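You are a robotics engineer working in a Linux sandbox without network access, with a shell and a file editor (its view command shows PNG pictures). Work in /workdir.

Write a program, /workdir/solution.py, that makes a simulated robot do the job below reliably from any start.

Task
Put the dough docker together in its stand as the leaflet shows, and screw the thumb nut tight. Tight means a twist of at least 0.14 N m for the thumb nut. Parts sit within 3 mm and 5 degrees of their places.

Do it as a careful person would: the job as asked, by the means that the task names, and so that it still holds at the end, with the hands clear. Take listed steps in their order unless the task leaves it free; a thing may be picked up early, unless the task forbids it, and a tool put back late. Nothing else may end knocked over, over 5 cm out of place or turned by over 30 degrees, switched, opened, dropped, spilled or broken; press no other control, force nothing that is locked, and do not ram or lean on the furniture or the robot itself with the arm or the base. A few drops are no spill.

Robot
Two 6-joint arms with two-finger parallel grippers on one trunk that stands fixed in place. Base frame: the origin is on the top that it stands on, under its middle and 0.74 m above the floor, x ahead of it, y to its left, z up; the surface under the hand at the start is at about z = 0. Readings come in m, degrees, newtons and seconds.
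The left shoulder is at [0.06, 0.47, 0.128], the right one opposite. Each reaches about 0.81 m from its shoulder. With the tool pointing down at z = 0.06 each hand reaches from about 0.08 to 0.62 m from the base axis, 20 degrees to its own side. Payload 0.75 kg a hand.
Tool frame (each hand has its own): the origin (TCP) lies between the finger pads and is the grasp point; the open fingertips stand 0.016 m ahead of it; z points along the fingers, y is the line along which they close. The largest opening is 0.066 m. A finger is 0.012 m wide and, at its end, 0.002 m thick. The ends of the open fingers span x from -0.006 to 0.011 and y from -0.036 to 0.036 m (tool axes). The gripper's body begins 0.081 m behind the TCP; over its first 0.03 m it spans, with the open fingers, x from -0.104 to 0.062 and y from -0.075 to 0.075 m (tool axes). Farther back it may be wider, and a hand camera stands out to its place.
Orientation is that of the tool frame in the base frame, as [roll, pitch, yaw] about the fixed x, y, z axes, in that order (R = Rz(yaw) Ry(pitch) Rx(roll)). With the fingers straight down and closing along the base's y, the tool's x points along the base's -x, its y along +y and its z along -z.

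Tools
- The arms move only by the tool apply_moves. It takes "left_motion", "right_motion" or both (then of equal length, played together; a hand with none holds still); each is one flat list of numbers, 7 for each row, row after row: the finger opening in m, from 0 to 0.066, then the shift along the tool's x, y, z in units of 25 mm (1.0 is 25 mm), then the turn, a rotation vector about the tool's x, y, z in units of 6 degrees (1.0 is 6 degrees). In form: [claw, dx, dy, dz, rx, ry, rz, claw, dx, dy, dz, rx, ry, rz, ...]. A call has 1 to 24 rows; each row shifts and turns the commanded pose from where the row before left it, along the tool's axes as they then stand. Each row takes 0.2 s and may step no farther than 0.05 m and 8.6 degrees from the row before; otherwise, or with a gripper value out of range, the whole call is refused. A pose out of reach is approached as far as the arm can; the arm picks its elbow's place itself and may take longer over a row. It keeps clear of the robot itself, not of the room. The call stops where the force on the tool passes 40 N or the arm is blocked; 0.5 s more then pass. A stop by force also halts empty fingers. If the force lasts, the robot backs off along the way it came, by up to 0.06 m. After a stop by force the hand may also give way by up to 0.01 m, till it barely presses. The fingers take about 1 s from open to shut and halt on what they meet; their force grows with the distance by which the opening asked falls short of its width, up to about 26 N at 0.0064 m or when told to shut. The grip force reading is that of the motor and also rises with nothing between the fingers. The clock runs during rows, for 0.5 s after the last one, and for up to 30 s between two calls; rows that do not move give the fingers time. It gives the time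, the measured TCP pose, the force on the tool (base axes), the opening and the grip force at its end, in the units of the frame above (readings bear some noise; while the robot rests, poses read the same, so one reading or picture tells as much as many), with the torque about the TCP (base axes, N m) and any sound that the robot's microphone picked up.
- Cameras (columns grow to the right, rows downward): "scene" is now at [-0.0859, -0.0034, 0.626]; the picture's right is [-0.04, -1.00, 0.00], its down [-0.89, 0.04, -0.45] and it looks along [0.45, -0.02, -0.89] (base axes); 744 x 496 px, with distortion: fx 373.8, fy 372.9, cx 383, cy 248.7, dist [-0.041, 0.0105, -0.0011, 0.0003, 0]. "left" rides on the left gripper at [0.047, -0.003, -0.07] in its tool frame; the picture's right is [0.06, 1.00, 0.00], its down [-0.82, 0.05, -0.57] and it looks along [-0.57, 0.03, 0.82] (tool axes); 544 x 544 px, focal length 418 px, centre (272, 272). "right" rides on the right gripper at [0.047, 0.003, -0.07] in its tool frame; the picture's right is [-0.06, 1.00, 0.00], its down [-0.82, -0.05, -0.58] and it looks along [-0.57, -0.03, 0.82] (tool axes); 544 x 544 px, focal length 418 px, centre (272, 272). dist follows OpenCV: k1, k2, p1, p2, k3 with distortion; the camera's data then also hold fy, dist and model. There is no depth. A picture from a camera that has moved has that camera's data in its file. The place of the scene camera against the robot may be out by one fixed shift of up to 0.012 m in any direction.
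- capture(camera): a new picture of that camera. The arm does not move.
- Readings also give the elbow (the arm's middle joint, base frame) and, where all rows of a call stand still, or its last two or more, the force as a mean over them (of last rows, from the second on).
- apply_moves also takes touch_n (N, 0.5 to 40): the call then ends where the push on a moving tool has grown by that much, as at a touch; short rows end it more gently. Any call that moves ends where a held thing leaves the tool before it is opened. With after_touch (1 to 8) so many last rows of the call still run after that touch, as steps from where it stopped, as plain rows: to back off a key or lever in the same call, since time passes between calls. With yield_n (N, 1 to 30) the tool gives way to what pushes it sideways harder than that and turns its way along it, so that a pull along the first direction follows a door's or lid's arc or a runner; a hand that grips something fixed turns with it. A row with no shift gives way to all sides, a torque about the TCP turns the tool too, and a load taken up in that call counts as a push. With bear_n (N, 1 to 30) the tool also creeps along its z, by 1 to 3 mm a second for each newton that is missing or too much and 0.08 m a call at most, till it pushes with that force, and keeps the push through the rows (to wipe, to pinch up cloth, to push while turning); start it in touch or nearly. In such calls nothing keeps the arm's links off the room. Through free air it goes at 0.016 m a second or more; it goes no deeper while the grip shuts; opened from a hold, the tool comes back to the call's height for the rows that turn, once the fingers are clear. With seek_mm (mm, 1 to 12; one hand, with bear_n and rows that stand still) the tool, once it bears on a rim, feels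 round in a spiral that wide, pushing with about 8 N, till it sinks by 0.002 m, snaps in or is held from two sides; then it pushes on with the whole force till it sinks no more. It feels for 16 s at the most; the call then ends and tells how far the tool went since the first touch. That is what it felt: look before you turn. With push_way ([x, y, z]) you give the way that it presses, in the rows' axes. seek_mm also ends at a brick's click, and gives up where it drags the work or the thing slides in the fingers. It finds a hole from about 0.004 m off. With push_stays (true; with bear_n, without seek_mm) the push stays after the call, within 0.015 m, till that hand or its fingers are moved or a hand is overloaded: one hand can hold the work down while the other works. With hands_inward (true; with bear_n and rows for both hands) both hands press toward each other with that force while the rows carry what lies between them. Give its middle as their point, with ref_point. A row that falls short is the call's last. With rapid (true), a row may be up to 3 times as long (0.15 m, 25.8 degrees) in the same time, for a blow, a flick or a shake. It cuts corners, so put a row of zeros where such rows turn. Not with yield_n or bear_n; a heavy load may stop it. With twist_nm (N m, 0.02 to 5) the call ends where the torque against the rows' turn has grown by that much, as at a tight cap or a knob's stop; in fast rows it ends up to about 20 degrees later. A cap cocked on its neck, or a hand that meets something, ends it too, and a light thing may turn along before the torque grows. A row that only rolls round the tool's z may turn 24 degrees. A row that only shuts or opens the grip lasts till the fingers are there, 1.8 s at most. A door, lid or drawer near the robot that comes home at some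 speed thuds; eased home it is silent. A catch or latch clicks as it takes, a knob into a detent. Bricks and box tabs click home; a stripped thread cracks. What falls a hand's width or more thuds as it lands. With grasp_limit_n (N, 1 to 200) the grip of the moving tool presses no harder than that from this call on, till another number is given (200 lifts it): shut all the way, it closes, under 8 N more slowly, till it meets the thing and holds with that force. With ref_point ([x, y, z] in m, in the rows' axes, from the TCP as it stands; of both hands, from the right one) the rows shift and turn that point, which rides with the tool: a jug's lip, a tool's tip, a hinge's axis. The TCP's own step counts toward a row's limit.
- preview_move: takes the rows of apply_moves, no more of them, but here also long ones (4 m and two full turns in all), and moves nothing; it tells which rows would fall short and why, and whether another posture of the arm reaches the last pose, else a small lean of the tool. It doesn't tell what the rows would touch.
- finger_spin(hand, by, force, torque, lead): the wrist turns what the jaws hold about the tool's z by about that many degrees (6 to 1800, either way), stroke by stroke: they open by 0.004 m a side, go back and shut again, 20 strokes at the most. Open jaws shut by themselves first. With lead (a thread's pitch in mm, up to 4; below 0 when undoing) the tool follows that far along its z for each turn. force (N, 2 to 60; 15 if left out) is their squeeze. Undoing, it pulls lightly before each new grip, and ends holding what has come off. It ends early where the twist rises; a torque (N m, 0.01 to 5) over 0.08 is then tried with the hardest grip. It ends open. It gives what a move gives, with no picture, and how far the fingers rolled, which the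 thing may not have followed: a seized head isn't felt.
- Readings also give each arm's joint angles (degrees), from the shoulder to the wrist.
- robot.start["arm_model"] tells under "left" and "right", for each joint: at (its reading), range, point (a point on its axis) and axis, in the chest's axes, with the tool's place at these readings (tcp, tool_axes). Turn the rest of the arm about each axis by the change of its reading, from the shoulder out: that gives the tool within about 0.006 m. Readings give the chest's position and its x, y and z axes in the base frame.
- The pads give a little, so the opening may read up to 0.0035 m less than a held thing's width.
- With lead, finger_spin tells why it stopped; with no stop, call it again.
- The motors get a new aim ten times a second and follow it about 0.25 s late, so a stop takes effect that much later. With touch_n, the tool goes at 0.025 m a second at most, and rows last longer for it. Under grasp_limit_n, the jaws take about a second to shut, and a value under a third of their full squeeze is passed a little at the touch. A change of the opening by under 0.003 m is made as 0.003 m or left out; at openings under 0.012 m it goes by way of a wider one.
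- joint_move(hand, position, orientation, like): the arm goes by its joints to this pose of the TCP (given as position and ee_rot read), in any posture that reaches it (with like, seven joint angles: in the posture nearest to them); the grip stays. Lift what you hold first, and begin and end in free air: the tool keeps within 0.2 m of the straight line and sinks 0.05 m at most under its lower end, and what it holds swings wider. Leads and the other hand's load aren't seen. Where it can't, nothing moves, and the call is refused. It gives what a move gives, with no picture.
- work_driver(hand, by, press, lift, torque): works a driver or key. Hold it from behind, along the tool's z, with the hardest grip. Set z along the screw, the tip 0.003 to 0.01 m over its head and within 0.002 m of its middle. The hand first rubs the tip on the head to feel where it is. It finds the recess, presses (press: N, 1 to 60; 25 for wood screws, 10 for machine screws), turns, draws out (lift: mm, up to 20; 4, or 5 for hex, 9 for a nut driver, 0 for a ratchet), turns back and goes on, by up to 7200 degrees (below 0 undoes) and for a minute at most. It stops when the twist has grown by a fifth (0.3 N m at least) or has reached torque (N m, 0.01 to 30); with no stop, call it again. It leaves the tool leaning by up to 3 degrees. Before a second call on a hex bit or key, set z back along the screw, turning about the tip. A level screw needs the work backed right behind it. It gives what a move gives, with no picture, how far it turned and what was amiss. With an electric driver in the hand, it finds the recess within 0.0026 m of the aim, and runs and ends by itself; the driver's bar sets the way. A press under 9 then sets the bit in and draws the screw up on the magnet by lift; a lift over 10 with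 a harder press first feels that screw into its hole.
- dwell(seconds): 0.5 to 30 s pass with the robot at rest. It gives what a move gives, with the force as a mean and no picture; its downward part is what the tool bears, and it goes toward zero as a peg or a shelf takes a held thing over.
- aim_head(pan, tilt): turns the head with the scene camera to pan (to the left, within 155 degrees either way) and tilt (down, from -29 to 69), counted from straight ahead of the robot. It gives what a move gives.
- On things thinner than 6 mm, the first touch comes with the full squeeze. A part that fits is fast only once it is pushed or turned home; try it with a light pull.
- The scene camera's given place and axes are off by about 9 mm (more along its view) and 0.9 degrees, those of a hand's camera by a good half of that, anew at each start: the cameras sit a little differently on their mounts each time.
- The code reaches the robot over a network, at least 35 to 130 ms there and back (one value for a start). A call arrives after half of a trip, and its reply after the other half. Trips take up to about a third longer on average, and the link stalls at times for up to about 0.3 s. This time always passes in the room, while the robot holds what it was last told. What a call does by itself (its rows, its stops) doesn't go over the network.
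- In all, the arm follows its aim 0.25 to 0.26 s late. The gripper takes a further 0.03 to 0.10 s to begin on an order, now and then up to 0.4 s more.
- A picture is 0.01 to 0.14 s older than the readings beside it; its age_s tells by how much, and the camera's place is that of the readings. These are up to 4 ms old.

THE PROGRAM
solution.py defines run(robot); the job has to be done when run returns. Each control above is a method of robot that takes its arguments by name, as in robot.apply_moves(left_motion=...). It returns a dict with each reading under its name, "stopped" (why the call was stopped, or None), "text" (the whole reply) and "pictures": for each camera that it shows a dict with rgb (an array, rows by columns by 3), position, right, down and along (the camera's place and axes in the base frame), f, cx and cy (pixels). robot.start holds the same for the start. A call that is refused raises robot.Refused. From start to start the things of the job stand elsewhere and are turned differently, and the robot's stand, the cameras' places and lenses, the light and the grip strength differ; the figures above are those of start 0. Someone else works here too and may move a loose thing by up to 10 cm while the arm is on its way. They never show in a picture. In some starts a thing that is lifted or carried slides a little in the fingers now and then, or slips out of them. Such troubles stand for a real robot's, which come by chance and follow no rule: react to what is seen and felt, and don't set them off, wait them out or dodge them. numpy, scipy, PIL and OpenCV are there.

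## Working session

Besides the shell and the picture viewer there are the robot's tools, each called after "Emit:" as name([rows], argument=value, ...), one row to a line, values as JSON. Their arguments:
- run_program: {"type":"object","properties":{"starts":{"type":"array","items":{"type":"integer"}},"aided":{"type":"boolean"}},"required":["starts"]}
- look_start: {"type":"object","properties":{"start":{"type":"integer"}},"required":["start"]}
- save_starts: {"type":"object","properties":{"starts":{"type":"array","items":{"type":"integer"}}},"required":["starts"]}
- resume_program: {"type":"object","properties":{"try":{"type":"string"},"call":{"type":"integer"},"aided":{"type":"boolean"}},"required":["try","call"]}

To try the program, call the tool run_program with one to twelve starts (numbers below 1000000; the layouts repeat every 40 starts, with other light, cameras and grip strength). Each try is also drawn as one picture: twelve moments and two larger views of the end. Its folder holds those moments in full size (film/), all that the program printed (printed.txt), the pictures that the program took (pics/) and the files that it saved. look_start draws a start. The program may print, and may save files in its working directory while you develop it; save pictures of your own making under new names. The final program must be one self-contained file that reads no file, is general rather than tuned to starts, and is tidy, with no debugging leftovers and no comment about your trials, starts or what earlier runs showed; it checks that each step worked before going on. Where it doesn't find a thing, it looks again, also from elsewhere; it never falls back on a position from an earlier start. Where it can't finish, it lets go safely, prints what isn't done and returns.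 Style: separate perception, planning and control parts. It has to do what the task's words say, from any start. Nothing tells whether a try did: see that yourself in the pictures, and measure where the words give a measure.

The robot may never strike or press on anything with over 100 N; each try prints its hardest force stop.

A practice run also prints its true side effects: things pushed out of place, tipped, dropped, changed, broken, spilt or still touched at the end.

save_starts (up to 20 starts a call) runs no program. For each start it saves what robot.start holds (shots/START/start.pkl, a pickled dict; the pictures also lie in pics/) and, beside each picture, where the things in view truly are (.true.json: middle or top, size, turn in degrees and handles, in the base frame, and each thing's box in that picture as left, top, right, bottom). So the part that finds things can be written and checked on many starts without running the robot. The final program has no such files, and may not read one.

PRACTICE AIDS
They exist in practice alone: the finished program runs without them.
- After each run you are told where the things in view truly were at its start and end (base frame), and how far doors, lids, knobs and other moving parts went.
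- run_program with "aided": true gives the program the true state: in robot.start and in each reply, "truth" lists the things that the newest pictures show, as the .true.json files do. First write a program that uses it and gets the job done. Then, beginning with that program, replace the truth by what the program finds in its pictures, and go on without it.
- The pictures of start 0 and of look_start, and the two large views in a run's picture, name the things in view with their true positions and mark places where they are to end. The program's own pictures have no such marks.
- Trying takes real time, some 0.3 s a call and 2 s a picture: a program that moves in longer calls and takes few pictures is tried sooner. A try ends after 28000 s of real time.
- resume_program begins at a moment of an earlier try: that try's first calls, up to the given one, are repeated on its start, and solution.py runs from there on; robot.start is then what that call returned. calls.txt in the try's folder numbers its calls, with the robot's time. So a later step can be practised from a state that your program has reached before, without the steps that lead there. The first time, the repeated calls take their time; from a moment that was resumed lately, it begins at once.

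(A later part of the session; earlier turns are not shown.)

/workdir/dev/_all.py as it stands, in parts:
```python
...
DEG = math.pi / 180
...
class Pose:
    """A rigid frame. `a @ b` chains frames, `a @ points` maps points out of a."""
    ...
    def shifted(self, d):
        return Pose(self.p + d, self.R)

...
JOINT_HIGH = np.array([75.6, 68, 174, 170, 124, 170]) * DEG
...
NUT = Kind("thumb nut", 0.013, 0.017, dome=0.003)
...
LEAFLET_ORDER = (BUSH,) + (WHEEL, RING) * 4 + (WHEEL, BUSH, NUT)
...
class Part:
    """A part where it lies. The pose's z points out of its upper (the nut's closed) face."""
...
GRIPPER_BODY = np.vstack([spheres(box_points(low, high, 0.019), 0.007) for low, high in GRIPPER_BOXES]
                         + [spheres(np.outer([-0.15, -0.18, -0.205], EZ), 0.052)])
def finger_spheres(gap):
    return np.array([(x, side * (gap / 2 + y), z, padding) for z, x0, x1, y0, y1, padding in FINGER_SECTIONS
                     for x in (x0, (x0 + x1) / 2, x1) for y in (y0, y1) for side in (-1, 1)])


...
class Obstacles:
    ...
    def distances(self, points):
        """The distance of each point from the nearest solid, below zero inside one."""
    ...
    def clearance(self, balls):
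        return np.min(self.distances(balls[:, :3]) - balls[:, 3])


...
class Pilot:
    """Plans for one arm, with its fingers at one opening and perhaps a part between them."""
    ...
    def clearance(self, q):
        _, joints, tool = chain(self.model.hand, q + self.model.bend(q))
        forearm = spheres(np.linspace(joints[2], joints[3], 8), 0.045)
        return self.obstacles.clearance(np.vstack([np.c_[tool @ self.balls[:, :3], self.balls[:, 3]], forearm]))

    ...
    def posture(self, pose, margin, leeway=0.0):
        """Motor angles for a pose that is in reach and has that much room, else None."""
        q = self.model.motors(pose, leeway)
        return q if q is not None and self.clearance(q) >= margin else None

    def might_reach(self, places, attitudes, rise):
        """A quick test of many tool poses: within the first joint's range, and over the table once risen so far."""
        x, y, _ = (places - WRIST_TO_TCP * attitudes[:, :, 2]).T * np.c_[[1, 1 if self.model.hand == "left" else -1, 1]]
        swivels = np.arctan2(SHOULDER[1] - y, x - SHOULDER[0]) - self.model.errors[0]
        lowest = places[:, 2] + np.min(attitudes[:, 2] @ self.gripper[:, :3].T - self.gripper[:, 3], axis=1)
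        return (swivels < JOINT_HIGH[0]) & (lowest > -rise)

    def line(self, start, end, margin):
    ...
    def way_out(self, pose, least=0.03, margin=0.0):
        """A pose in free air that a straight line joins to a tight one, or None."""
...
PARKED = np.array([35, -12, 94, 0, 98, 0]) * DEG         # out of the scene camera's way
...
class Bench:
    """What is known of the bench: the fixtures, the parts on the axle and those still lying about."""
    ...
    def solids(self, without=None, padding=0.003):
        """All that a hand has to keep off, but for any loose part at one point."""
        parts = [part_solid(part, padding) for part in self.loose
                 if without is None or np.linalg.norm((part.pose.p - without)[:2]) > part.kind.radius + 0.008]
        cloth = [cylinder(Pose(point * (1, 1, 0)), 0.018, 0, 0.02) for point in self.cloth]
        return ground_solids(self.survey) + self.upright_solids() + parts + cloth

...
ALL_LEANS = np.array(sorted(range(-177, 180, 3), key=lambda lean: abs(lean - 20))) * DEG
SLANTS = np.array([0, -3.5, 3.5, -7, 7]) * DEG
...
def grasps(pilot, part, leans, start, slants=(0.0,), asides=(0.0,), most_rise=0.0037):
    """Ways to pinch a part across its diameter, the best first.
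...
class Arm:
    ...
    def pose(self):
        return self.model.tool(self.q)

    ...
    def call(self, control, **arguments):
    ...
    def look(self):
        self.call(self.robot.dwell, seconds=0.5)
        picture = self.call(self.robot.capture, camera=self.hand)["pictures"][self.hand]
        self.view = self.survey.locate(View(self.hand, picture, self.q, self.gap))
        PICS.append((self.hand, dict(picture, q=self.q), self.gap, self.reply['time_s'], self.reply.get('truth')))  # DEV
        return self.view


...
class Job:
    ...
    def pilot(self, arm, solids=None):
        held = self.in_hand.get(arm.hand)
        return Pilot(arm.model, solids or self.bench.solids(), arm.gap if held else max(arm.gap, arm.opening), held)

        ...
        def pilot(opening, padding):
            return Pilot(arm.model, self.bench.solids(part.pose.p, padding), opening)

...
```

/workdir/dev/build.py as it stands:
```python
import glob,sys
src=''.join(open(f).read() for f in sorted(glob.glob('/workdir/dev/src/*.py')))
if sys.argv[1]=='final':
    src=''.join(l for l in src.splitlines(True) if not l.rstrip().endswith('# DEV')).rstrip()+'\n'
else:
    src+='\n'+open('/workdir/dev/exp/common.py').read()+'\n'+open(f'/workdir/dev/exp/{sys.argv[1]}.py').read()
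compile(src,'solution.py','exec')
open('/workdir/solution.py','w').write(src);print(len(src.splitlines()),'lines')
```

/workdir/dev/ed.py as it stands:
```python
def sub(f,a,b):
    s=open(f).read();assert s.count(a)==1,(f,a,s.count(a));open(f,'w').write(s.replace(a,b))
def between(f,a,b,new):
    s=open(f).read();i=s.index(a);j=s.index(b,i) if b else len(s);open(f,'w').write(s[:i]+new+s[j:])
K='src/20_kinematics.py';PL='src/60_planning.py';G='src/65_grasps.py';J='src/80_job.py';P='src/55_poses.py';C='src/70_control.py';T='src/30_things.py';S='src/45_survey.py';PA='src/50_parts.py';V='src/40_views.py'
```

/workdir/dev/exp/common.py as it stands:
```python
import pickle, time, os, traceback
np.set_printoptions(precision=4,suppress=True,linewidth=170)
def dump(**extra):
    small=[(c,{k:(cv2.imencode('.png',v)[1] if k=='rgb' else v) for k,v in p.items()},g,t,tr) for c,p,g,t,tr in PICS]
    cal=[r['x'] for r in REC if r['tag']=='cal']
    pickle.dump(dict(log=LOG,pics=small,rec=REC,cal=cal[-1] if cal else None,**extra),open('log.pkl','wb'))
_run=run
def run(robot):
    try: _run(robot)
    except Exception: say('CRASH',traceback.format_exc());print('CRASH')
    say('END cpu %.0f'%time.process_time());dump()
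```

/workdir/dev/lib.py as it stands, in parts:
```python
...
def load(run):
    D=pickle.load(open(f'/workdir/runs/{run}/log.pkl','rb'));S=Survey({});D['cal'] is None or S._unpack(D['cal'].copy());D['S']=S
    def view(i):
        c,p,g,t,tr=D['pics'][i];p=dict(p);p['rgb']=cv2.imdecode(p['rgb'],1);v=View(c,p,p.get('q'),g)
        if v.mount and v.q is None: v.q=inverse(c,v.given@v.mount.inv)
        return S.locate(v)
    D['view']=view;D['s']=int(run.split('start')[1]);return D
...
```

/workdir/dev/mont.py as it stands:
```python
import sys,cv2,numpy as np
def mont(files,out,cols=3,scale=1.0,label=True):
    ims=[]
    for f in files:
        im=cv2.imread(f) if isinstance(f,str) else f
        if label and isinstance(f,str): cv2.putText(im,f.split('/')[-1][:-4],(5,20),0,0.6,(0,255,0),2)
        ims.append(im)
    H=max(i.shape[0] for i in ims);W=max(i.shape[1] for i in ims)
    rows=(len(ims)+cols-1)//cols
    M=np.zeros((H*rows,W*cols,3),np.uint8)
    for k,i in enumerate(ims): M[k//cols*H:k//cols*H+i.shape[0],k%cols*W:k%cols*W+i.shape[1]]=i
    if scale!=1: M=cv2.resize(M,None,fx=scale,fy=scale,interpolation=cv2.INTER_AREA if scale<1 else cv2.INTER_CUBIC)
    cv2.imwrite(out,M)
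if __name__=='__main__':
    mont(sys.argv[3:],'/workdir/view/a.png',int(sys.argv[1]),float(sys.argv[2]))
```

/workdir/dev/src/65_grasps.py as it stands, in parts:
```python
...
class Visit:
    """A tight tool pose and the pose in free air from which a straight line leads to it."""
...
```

```bash
cd /workdir/dev; cat src/10_geometry.py src/20_kinematics.py src/30_things.py; cat t66.py
```

```text
import itertools
import math

import cv2
import numpy as np
from scipy.spatial.transform import Rotation

MM = 0.001
DEG = math.pi / 180
EX, EY, EZ = np.eye(3)


# =============================================================================
# Geometry
# =============================================================================

def unit(v):
    v = np.asarray(v, float)
    return v / (np.linalg.norm(v, axis=-1, keepdims=True) + 1e-12)


def rot(v):
    """Rotation matrix of a rotation vector."""
    return cv2.Rodrigues(np.asarray(v, float))[0]


def rotvec(R):
    return Rotation.from_matrix(R).as_rotvec()


def angle_between(a, b):
    return math.acos(np.clip(unit(a) @ unit(b), -1, 1))


def heading(angle):
    return np.array([math.cos(angle), math.sin(angle), 0.0])


def wrap(angle, period=2 * math.pi):
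    return (angle + period / 2) % period - period / 2


def turn_onto(a, b):
    """The smallest rotation that takes direction a to direction b."""
    return rot(unit(np.cross(a, b)) * angle_between(a, b))


class Pose:
    """A rigid frame. `a @ b` chains frames, `a @ points` maps points out of a."""

    def __init__(self, p=(0, 0, 0), R=None):
        self.p = np.array(p, float)
        self.R = np.eye(3) if R is None else R

    def __matmul__(self, other):
        if isinstance(other, Pose):
            return Pose(self.p + self.R @ other.p, self.R @ other.R)
        return np.asarray(other, float) @ self.R.T + self.p

    @property
    def inv(self):
        return Pose(-self.R.T @ self.p, self.R.T)

    @property
    def axis(self):
        return self.R[:, 2]

    def shifted(self, d):
        return Pose(self.p + d, self.R)

    def nudged(self, x):
        """Turned by x[:3] about its own origin and shifted by x[3:], in the outer axes."""
        return Pose(self.p + x[3:], rot(x[:3]) @ self.R)


def flat_pose(x, y, yaw, z=0.0):
    return Pose((x, y, z), rot(EZ * yaw))


def tool_attitude(camera_heading, lean):
    """Fingers down and closing level, with the camera's side towards a heading.

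    A positive lean swings the fingers towards the camera's side, which brings
    the camera over the fingertips.
    """
    return rot(EZ * camera_heading) @ np.diag([1.0, -1.0, -1.0]) @ rot(EY * lean)


def least_squares_step(residuals, x, prior_sigma, prior_mean=0.0, scale=1.0):
    """One robust Gauss-Newton step on pixel residuals, with Gaussian priors."""
    r = residuals(x)
    J = np.array([(residuals(x + d) - r) / 1e-6 for d in np.eye(len(x)) * 1e-6]).T
    weight = 1 / (1 + (r / scale) ** 2) / scale ** 2
    prior = 1 / np.asarray(prior_sigma, float) ** 2
    H = J.T @ (J * weight[:, None]) + np.diag(prior)
    return x - np.linalg.solve(H, J.T @ (weight * r) + prior * (x - prior_mean))


# =============================================================================
# The robot's build
# =============================================================================

HANDS = ("left", "right")
SHOULDER = np.array([0.06, 0.47, 0.128])            # the left one; the right is its mirror image
UPPER_ARM = np.array([0.06, 0.0, 0.3])
FOREARM = 0.3
WRIST_TO_TCP = 0.2
MIRROR = np.diag([1.0, -1.0, 1.0])
# The first joint meets the robot's body at 76.4 degrees; the second is held where the elbow stays over the table.
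JOINT_LOW = np.array([-20, -36, 25, -170, 15, -170]) * DEG
JOINT_HIGH = np.array([75.6, 68, 174, 170, 124, 170]) * DEG
JOINT_LEEWAY = 0.5 * DEG                             # for small corrections to a planned posture
MAX_GAP = 0.066
MAST_LEAN = 16 * DEG
CAMERA_MOUNT = {
    "left": Pose((0.0473, -0.0028, -0.07), rot(np.array([-28.10, -26.45, 83.63]) * DEG)),
    "right": Pose((0.0473, 0.0028, -0.07), rot(np.array([-26.89, -28.53, 90.22]) * DEG)),
}
# A finger's outline as its hand camera sees it; y counts outwards from half the opening.
FINGER_OUTLINE = np.array([[13.98, 12.28, -8.0], [9.02, 0.41, 17.7], [-0.86, -0.08, 16.53],
                           [-16.07, 4.18, -25.0]]) * MM


def chain(hand, q):
    """Joint axes, points on them, and the tool's pose."""
    swivel = rot(EZ * -q[0])
    upper = swivel @ rot(EY * q[1])
    fore = upper @ rot(EY * q[2])
    rolled = fore @ rot(EZ * -q[3])
    tool = rolled @ rot(EY * q[4]) @ rot(EZ * -q[5])
    elbow = SHOULDER + upper @ UPPER_ARM
    wrist = elbow + FOREARM * fore[:, 2]
    axes = np.array([-EZ, swivel[:, 1], swivel[:, 1], -fore[:, 2], rolled[:, 1], -tool[:, 2]])
    points = np.array([SHOULDER, SHOULDER, elbow, wrist, wrist, wrist])
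    tcp = wrist + WRIST_TO_TCP * tool[:, 2]
    if hand == "right":
        return -axes @ MIRROR, points @ MIRROR, Pose(MIRROR @ tcp, MIRROR @ tool @ MIRROR)
    return axes, points, Pose(tcp, tool)


def forward(hand, q):
    return chain(hand, q)[2]


def inverse(hand, pose):
    """The elbow-up joint angles of a tool pose, or None beyond the arm's length."""
    p, R = (pose.p, pose.R) if hand == "left" else (MIRROR @ pose.p, MIRROR @ pose.R @ MIRROR)
    wrist = p - WRIST_TO_TCP * R[:, 2] - SHOULDER
    upper, offset = np.linalg.norm(UPPER_ARM), math.atan2(UPPER_ARM[0], UPPER_ARM[2])
    cosine = (wrist @ wrist - upper ** 2 - FOREARM ** 2) / (2 * upper * FOREARM)
    if abs(cosine) > 1.02:
        return None
    cosine = np.clip(cosine, -1, 1)                  # the reading of a stretched arm may lie just beyond
    bend = math.acos(cosine)
    swivel = math.atan2(-wrist[1], wrist[0])
    lift = (math.atan2(math.hypot(wrist[0], wrist[1]), wrist[2]) - offset
            - math.atan2(FOREARM * math.sin(bend), upper + FOREARM * cosine))
    W = (rot(EZ * -swivel) @ rot(EY * (lift + bend + offset))).T @ R
    return np.array([swivel, lift, bend + offset, -math.atan2(W[1, 2], W[0, 2]),
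                     math.acos(np.clip(W[2, 2], -1, 1)), -math.atan2(W[2, 1], -W[2, 0])])


def gravity_torques(hand, q):
    """The moments of the arm's own weight about its joints, in N m."""
    axes, points, tool = chain(hand, q)
    shoulder, elbow, wrist = points[1:4]
    masses = ((0.8, 0.3 * shoulder + 0.7 * elbow, 2), (0.75, 0.4 * elbow + 0.6 * wrist, 3),
              (0.7, tool @ (-0.012, 0, -0.11), 6))
    torques = np.zeros(6)
    for mass, centre, joints in masses:
        lever = centre - points[:joints]
        torques[:joints] += 9.81 * mass * (axes[:joints, 1] * lever[:, 0] - axes[:joints, 0] * lever[:, 1])
    return torques


class ArmModel:
    """Where a hand and its camera truly are at given motor angles.

    The errors are: six joint offsets, the camera's turn and shift on its mount,
    and how far four joints give per N m of the arm's weight.
    """

    SIGMA = np.r_[np.array([1.5, 1, 1, 3, 3, 3]) * DEG, [0.4 * DEG] * 3, [5 * MM] * 3,
                  np.array([0.3, 0.3, 1.0, 1.0]) * DEG]

    def __init__(self, hand, errors=None):
        self.hand = hand
        self.errors = np.zeros(len(self.SIGMA)) if errors is None else errors
        self.mount = CAMERA_MOUNT[hand].nudged(self.errors[6:12])

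    def bend(self, q):
        return self.errors[:6] + np.r_[0, self.errors[12:16], 0] * gravity_torques(self.hand, q)

    def tool(self, q):
        return forward(self.hand, q + self.bend(q))

    def motors(self, pose, leeway=0.0):
        """The motor angles that put the tool at a pose, or None if they are out of range."""
        true = inverse(self.hand, pose)
        if true is None:
            return None
        q = true - self.bend(true - self.errors[:6])
        return q if np.all((q > JOINT_LOW - leeway) & (q < JOINT_HIGH + leeway)) else None


# =============================================================================
# The things of the job
# =============================================================================

class Kind:
    """A sort of part: a round body about its z axis, perhaps with pins round it or a dome on top."""

    def __init__(self, name, hub, height, pins=0.0, dome=0.0):
        self.name, self.hub, self.height, self.radius = name, hub, height, hub + pins
        top = height / 2
        cap = [(0.6 * hub, top - 0.33 * dome)] if dome else []
        self.profile = np.array([(0, -top), (hub, -top), (hub, top - dome)] + cap + [(0, top)])


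WHEEL = Kind("pin wheel", 0.015, 0.012, pins=0.011)
RING = Kind("spacer ring", 0.0105, 0.010)
BUSH = Kind("end bush", 0.016, 0.009)
NUT = Kind("thumb nut", 0.013, 0.017, dome=0.003)
KINDS = (WHEEL, RING, BUSH, NUT)
LEAFLET_ORDER = (BUSH,) + (WHEEL, RING) * 4 + (WHEEL, BUSH, NUT)
PIN_PITCH = 30 * DEG
THREAD_LENGTH = 0.008                                # how far the nut sinks from resting on the axle to its seat
TIGHT = 0.14                                         # N m
BORE_RADIUS = 0.0044
FLAT = 8 * DEG                                       # a part tilted less than this lies flat
TURNED_OVER = Pose(R=rot(EX * math.pi))

BOARD_HEIGHT = 0.008
SLABS = {"blue": (0.27, 0.19, BOARD_HEIGHT), "yellow": (0.27, 0.15, BOARD_HEIGHT), "stand": (0.09, 0.22, 0.008)}
LEAFLET_WIDTH, LEAFLET_RUN, LEAFLET_HEIGHT, LEAFLET_DEPTH = 0.42, 0.1, 0.265, 0.2
# In the stand's frame:
AXLE_TIP = np.array([0.0, 0.07, 0.155])
AXLE_RADIUS, TIP_RADIUS = 0.004, 0.0031
SHOULDER_HEIGHT = 0.026                              # where the first part comes to lie
STAND_BOXES = (((-0.018, 0.008, 0), (0.018, 0.092, 0.022)),             # socket
               ((-0.011, 0.018, 0), (0.011, 0.028, 0.097)),             # the frame's upright
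               ((-0.013, -0.114, 0.072), (0.013, 0.028, 0.099)),        # handle
               ((-0.021, -0.084, 0), (0.021, -0.056, 0.089)))           # its rest


class Part:
    """A part where it lies. The pose's z points out of its upper (the nut's closed) face."""

    def __init__(self, kind, pose, support=0.0):
        self.kind, self.pose, self.support = kind, pose, support

    @property
    def tilt(self):
        return angle_between(self.pose.axis, EZ)


from lib import *
D=load('028_start412');S=D['S']
B=Bench(S);B.mounted=list(LEAFLET_ORDER[:-1])
for pos,z in (((0.148,-0.010),0.0085),((0.13,0.0),0.0085),((0.16,0.03),0.0085),((0.16,-0.06),0.0085),((0.27,0.0),0.0085),((0.217,0.07),0.0085)):
  part=Part(NUT,Pose((*pos,z)))
  for h in HANDS:
    m=S.arms[h];pil=Pilot(m,B.solids(part.pose.p,-0.002),0.036);res=[]
    for name,sl in (('plain',(0.0,)),('slants',SLANTS),('wide',np.array([-12,-10,10,12])*DEG)):
        t=time.time();V=list(itertools.islice(grasps(pil,part,ALL_LEANS,PARKED,sl,most_rise=0.0055),1))
        res.append('%s:%s'%(name,(m.motors(V[0].tool)/DEG).round() if V else '-'))
    print(pos,h,*res)
```

```bash
cd /workdir/dev; cat > /tmp/e.py <<'EOF'
from ed import *
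sub(C,'''picture = self.call(self.robot.capture, camera=self.hand)["pictures"][self.hand]''','''picture = self.robot.capture(camera=self.hand)["pictures"][self.hand]''')
sub(PL,'''        """A quick test of many tool poses: within the first joint's range, and over the table once risen so far."""''','''        """A quick test of many tool poses: within the first joint's range, and not plainly deeper in something than a rise mends."""''')
sub(PL,'''        return (swivels < JOINT_HIGH[0]) & (lowest > -rise)
''','''        likely = (swivels < JOINT_HIGH[0]) & (lowest > -rise)
        if likely.any():
            probes = self.gripper[::11]
            points = places[likely, None] + probes[:, :3] @ attitudes[likely].transpose(0, 2, 1)
            rooms = self.obstacles.distances(points.reshape(-1, 3)).reshape(-1, len(probes)) - probes[:, 3]
            likely[likely] = rooms.min(axis=1) > -rise
        return likely
''')
EOF
PYTHONPATH=. python3 /tmp/e.py; python3 - <<'EOF'
import sys; sys.path.insert(0,'/workdir/dev')
from lib import *
print(len(GRIPPER_BODY), len(finger_spheres(0.03)))
EOF
time python3 t66.py
```

```text
245 96
(0.148, -0.01) left plain:- slants:- wide:-
(0.148, -0.01) right plain:- slants:[ 73.  20. 106.  24.  38.  53.] wide:-
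(0.13, 0.0) left plain:[  72.   19.  126.  120.   26. -139.] slants:[ 74.  18. 125. 107.  18.  58.] wide:-
(0.13, 0.0) right plain:- slants:- wide:-
(0.16, 0.03) left plain:- slants:- wide:-
(0.16, 0.03) right plain:- slants:- wide:-
(0.16, -0.06) left plain:- slants:- wide:-
(0.16, -0.06) right plain:- slants:[ 74.  23. 100.   5.  58.  70.] wide:-
(0.27, 0.0) left plain:[  58.   48.   57.   21.   90. -124.] slants:- wide:-
(0.27, 0.0) right plain:[  58.   48.   57.   22.   89. -124.] slants:- wide:-
(0.217, 0.07) left plain:[ 64.  14. 117.  19.  31. 141.] slants:[ 58.  21. 106.  28.  52.  88.] wide:-
(0.217, 0.07) right plain:- slants:- wide:-
real	0m23.292s
user	0m21.902s
sys	0m1.587s
```

```bash
cd /workdir/dev; cat > /tmp/t.py <<'EOF'
import sys; sys.path.insert(0,'/workdir/dev')
from lib import *
import lib
D=load('028_start412');S=D['S']
B=Bench(S);B.mounted=list(LEAFLET_ORDER[:-1])
part=Part(NUT,Pose((0.27,0,0.0085)))
m=S.arms['left'];pil=Pilot(m,B.solids(part.pose.p,-0.002),0.036)
g=grasps.__globals__
old=g['visits']
def v(pilot,options,up,margin,most_rise):
    print(len(options))
    o=sorted(options,key=lambda o:o[0])
    c=np.array([pilot.clearance(q) for _,_,q in o[:6000]])
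    print(np.where(c>-most_rise)[0][:20],np.where(c>-0.002)[0][:20])
    print(np.percentile(c[:900],[0,10,50,90,100]))
    for k in (0,10,100,500):
        print((o[k][2]/DEG).round(),o[k][0],c[k])
    return old(pilot,options,up,margin,most_rise)
g['visits']=v
for sl in ((0.0,),SLANTS):
    t=time.time();print(len(list(itertools.islice(grasps(pil,part,ALL_LEANS,PARKED,sl,most_rise=0.0055),1))),time.time()-t)
EOF
python3 /tmp/t.py
```

```text
156
[ 91  94  97  98 100 101 102 103 107 109 110 111 112 113 115 120 121 123 125] [102]
[-0.031  -0.0227 -0.0136 -0.0044 -0.0018]
[57. 34. 83. 25. 59. 97.] 0.3707364760574467 -0.010842867612813178
[56. 34. 84. 28. 58. 94.] 0.6071412443623639 -0.014926510772665463
[  62.   54.   45.   12.  100. -147.] 2.20677494261206 -0.0038887682187859034Traceback (most recent call last):
  File "/tmp/t.py", line 21, in <module>
    t=time.time();print(len(list(itertools.islice(grasps(pil,part,ALL_LEANS,PARKED,sl,most_rise=0.0055),1))),time.time()-t)
                                                  ~~~~~~^^^^^^^^^^^^^^^^^^^^^^^^^^^^^^^^^^^^^^^^^^^^^^^
  File "/workdir/dev/_all.py", line 1318, in grasps
    return visits(pilot, options, up, 0.0004 if part.kind is WHEEL else 0.001, most_rise)
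  File "/tmp/t.py", line 17, in v
    print((o[k][2]/DEG).round(),o[k][0],c[k])
           ~^^^
IndexError: list index out of range
```

```bash
cd /workdir/dev; cat > /tmp/e.py <<'EOF'
from ed import *
between(G,'''    roomy = []
''','''def grasp_turns''','''    likely.sort(key=lambda option: option[0])
    for first in range(0, len(likely), 900):
        roomy = []
        for cost, tool, q in likely[first:first + 900]:
            rise = max(0.0, margin - pilot.clearance(q)) / up[2]
            if rise < most_rise:
                roomy.append((cost + 40 * rise, tool.shifted(rise * up)))
        for _, tool in sorted(roomy, key=lambda option: option[0]):
            free = pilot.posture(tool, margin - 0.0003) is not None and pilot.way_out(tool, margin=margin - 0.001)
            if free:
                yield Visit(tool, free)


''')
EOF
cat ed.py; PYTHONPATH=. python3 /tmp/e.py; sed -n '/^def visits/,/^def takes/p' src/65_grasps.py; time python3 t66.py
```

```text
def sub(f,a,b):
    s=open(f).read();assert s.count(a)==1,(f,a,s.count(a));open(f,'w').write(s.replace(a,b))
def between(f,a,b,new):
    s=open(f).read();i=s.index(a);j=s.index(b,i) if b else len(s);open(f,'w').write(s[:i]+new+s[j:])
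K='src/20_kinematics.py';PL='src/60_planning.py';G='src/65_grasps.py';J='src/80_job.py';P='src/55_poses.py';C='src/70_control.py';T='src/30_things.py';S='src/45_survey.py';PA='src/50_parts.py';V='src/40_views.py'
def visits(pilot, options, up, margin, most_rise):
    """Those of some (cost, tool, posture) that have room, once risen a little, and a way out."""
    base_rooms = (pilot.base_room(q) for _, _, q in options)
    likely = [(cost + 300 * max(0.0, 0.005 - room), tool, q) for (cost, tool, q), room in zip(options, base_rooms) if room > -0.004]
    likely.sort(key=lambda option: option[0])
    for first in range(0, len(likely), 900):
        roomy = []
        for cost, tool, q in likely[first:first + 900]:
            rise = max(0.0, margin - pilot.clearance(q)) / up[2]
            if rise < most_rise:
                roomy.append((cost + 40 * rise, tool.shifted(rise * up)))
        for _, tool in sorted(roomy, key=lambda option: option[0]):
            free = pilot.posture(tool, margin - 0.0003) is not None and pilot.way_out(tool, margin=margin - 0.001)
            if free:
                yield Visit(tool, free)


def grasp_turns(kind, lean, slants):
    """Turns about a part's axis at which it can be pinched, and their slants from the best ones.

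    A wheel is taken between two pins on each side, or by single pins where the fingers lean too far for that.
    """
    if kind is not WHEEL:
        turns = np.arange(0, 360, 1.5 if len(slants) > 1 else 10) * DEG
        return turns, np.zeros_like(turns)
    first = PIN_PITCH / 2 if takes_between_pins(lean) else 0.0
    return first + np.repeat(np.arange(12) * PIN_PITCH, len(slants)) + np.tile(slants, 12), np.tile(slants, 12)


def takes_between_pins(lean):
(0.148, -0.01) left plain:- slants:- wide:-
(0.148, -0.01) right plain:- slants:[ 73.  20. 106.  24.  38.  53.] wide:-
(0.13, 0.0) left plain:[  72.   19.  126.  120.   26. -139.] slants:[ 74.  18. 125. 107.  18.  58.] wide:-
(0.13, 0.0) right plain:- slants:- wide:-
(0.16, 0.03) left plain:- slants:[ 75.  14. 120.  12.  18. 142.] wide:-
(0.16, 0.03) right plain:- slants:- wide:-
(0.16, -0.06) left plain:- slants:- wide:-
(0.16, -0.06) right plain:- slants:[ 74.  23. 100.   5.  58.  70.] wide:-
(0.27, 0.0) left plain:[  58.   48.   57.   21.   90. -124.] slants:[  58.   47.   59.   22.   88. -121.] wide:-
(0.27, 0.0) right plain:[  58.   48.   57.   22.   89. -124.] slants:[  58.   48.   56.   22.   89. -125.] wide:-
(0.217, 0.07) left plain:[ 64.  14. 117.  19.  31. 141.] slants:[ 58.  21. 106.  28.  52.  88.] wide:-
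(0.217, 0.07) right plain:- slants:- wide:-
real	0m25.736s
user	0m24.014s
sys	0m1.924s
```

```bash
cd /workdir/dev; python3 build.py dev; rm -rf /tmp/src_031; cp -r src /tmp/src_031
```

```text
2243 lines
```

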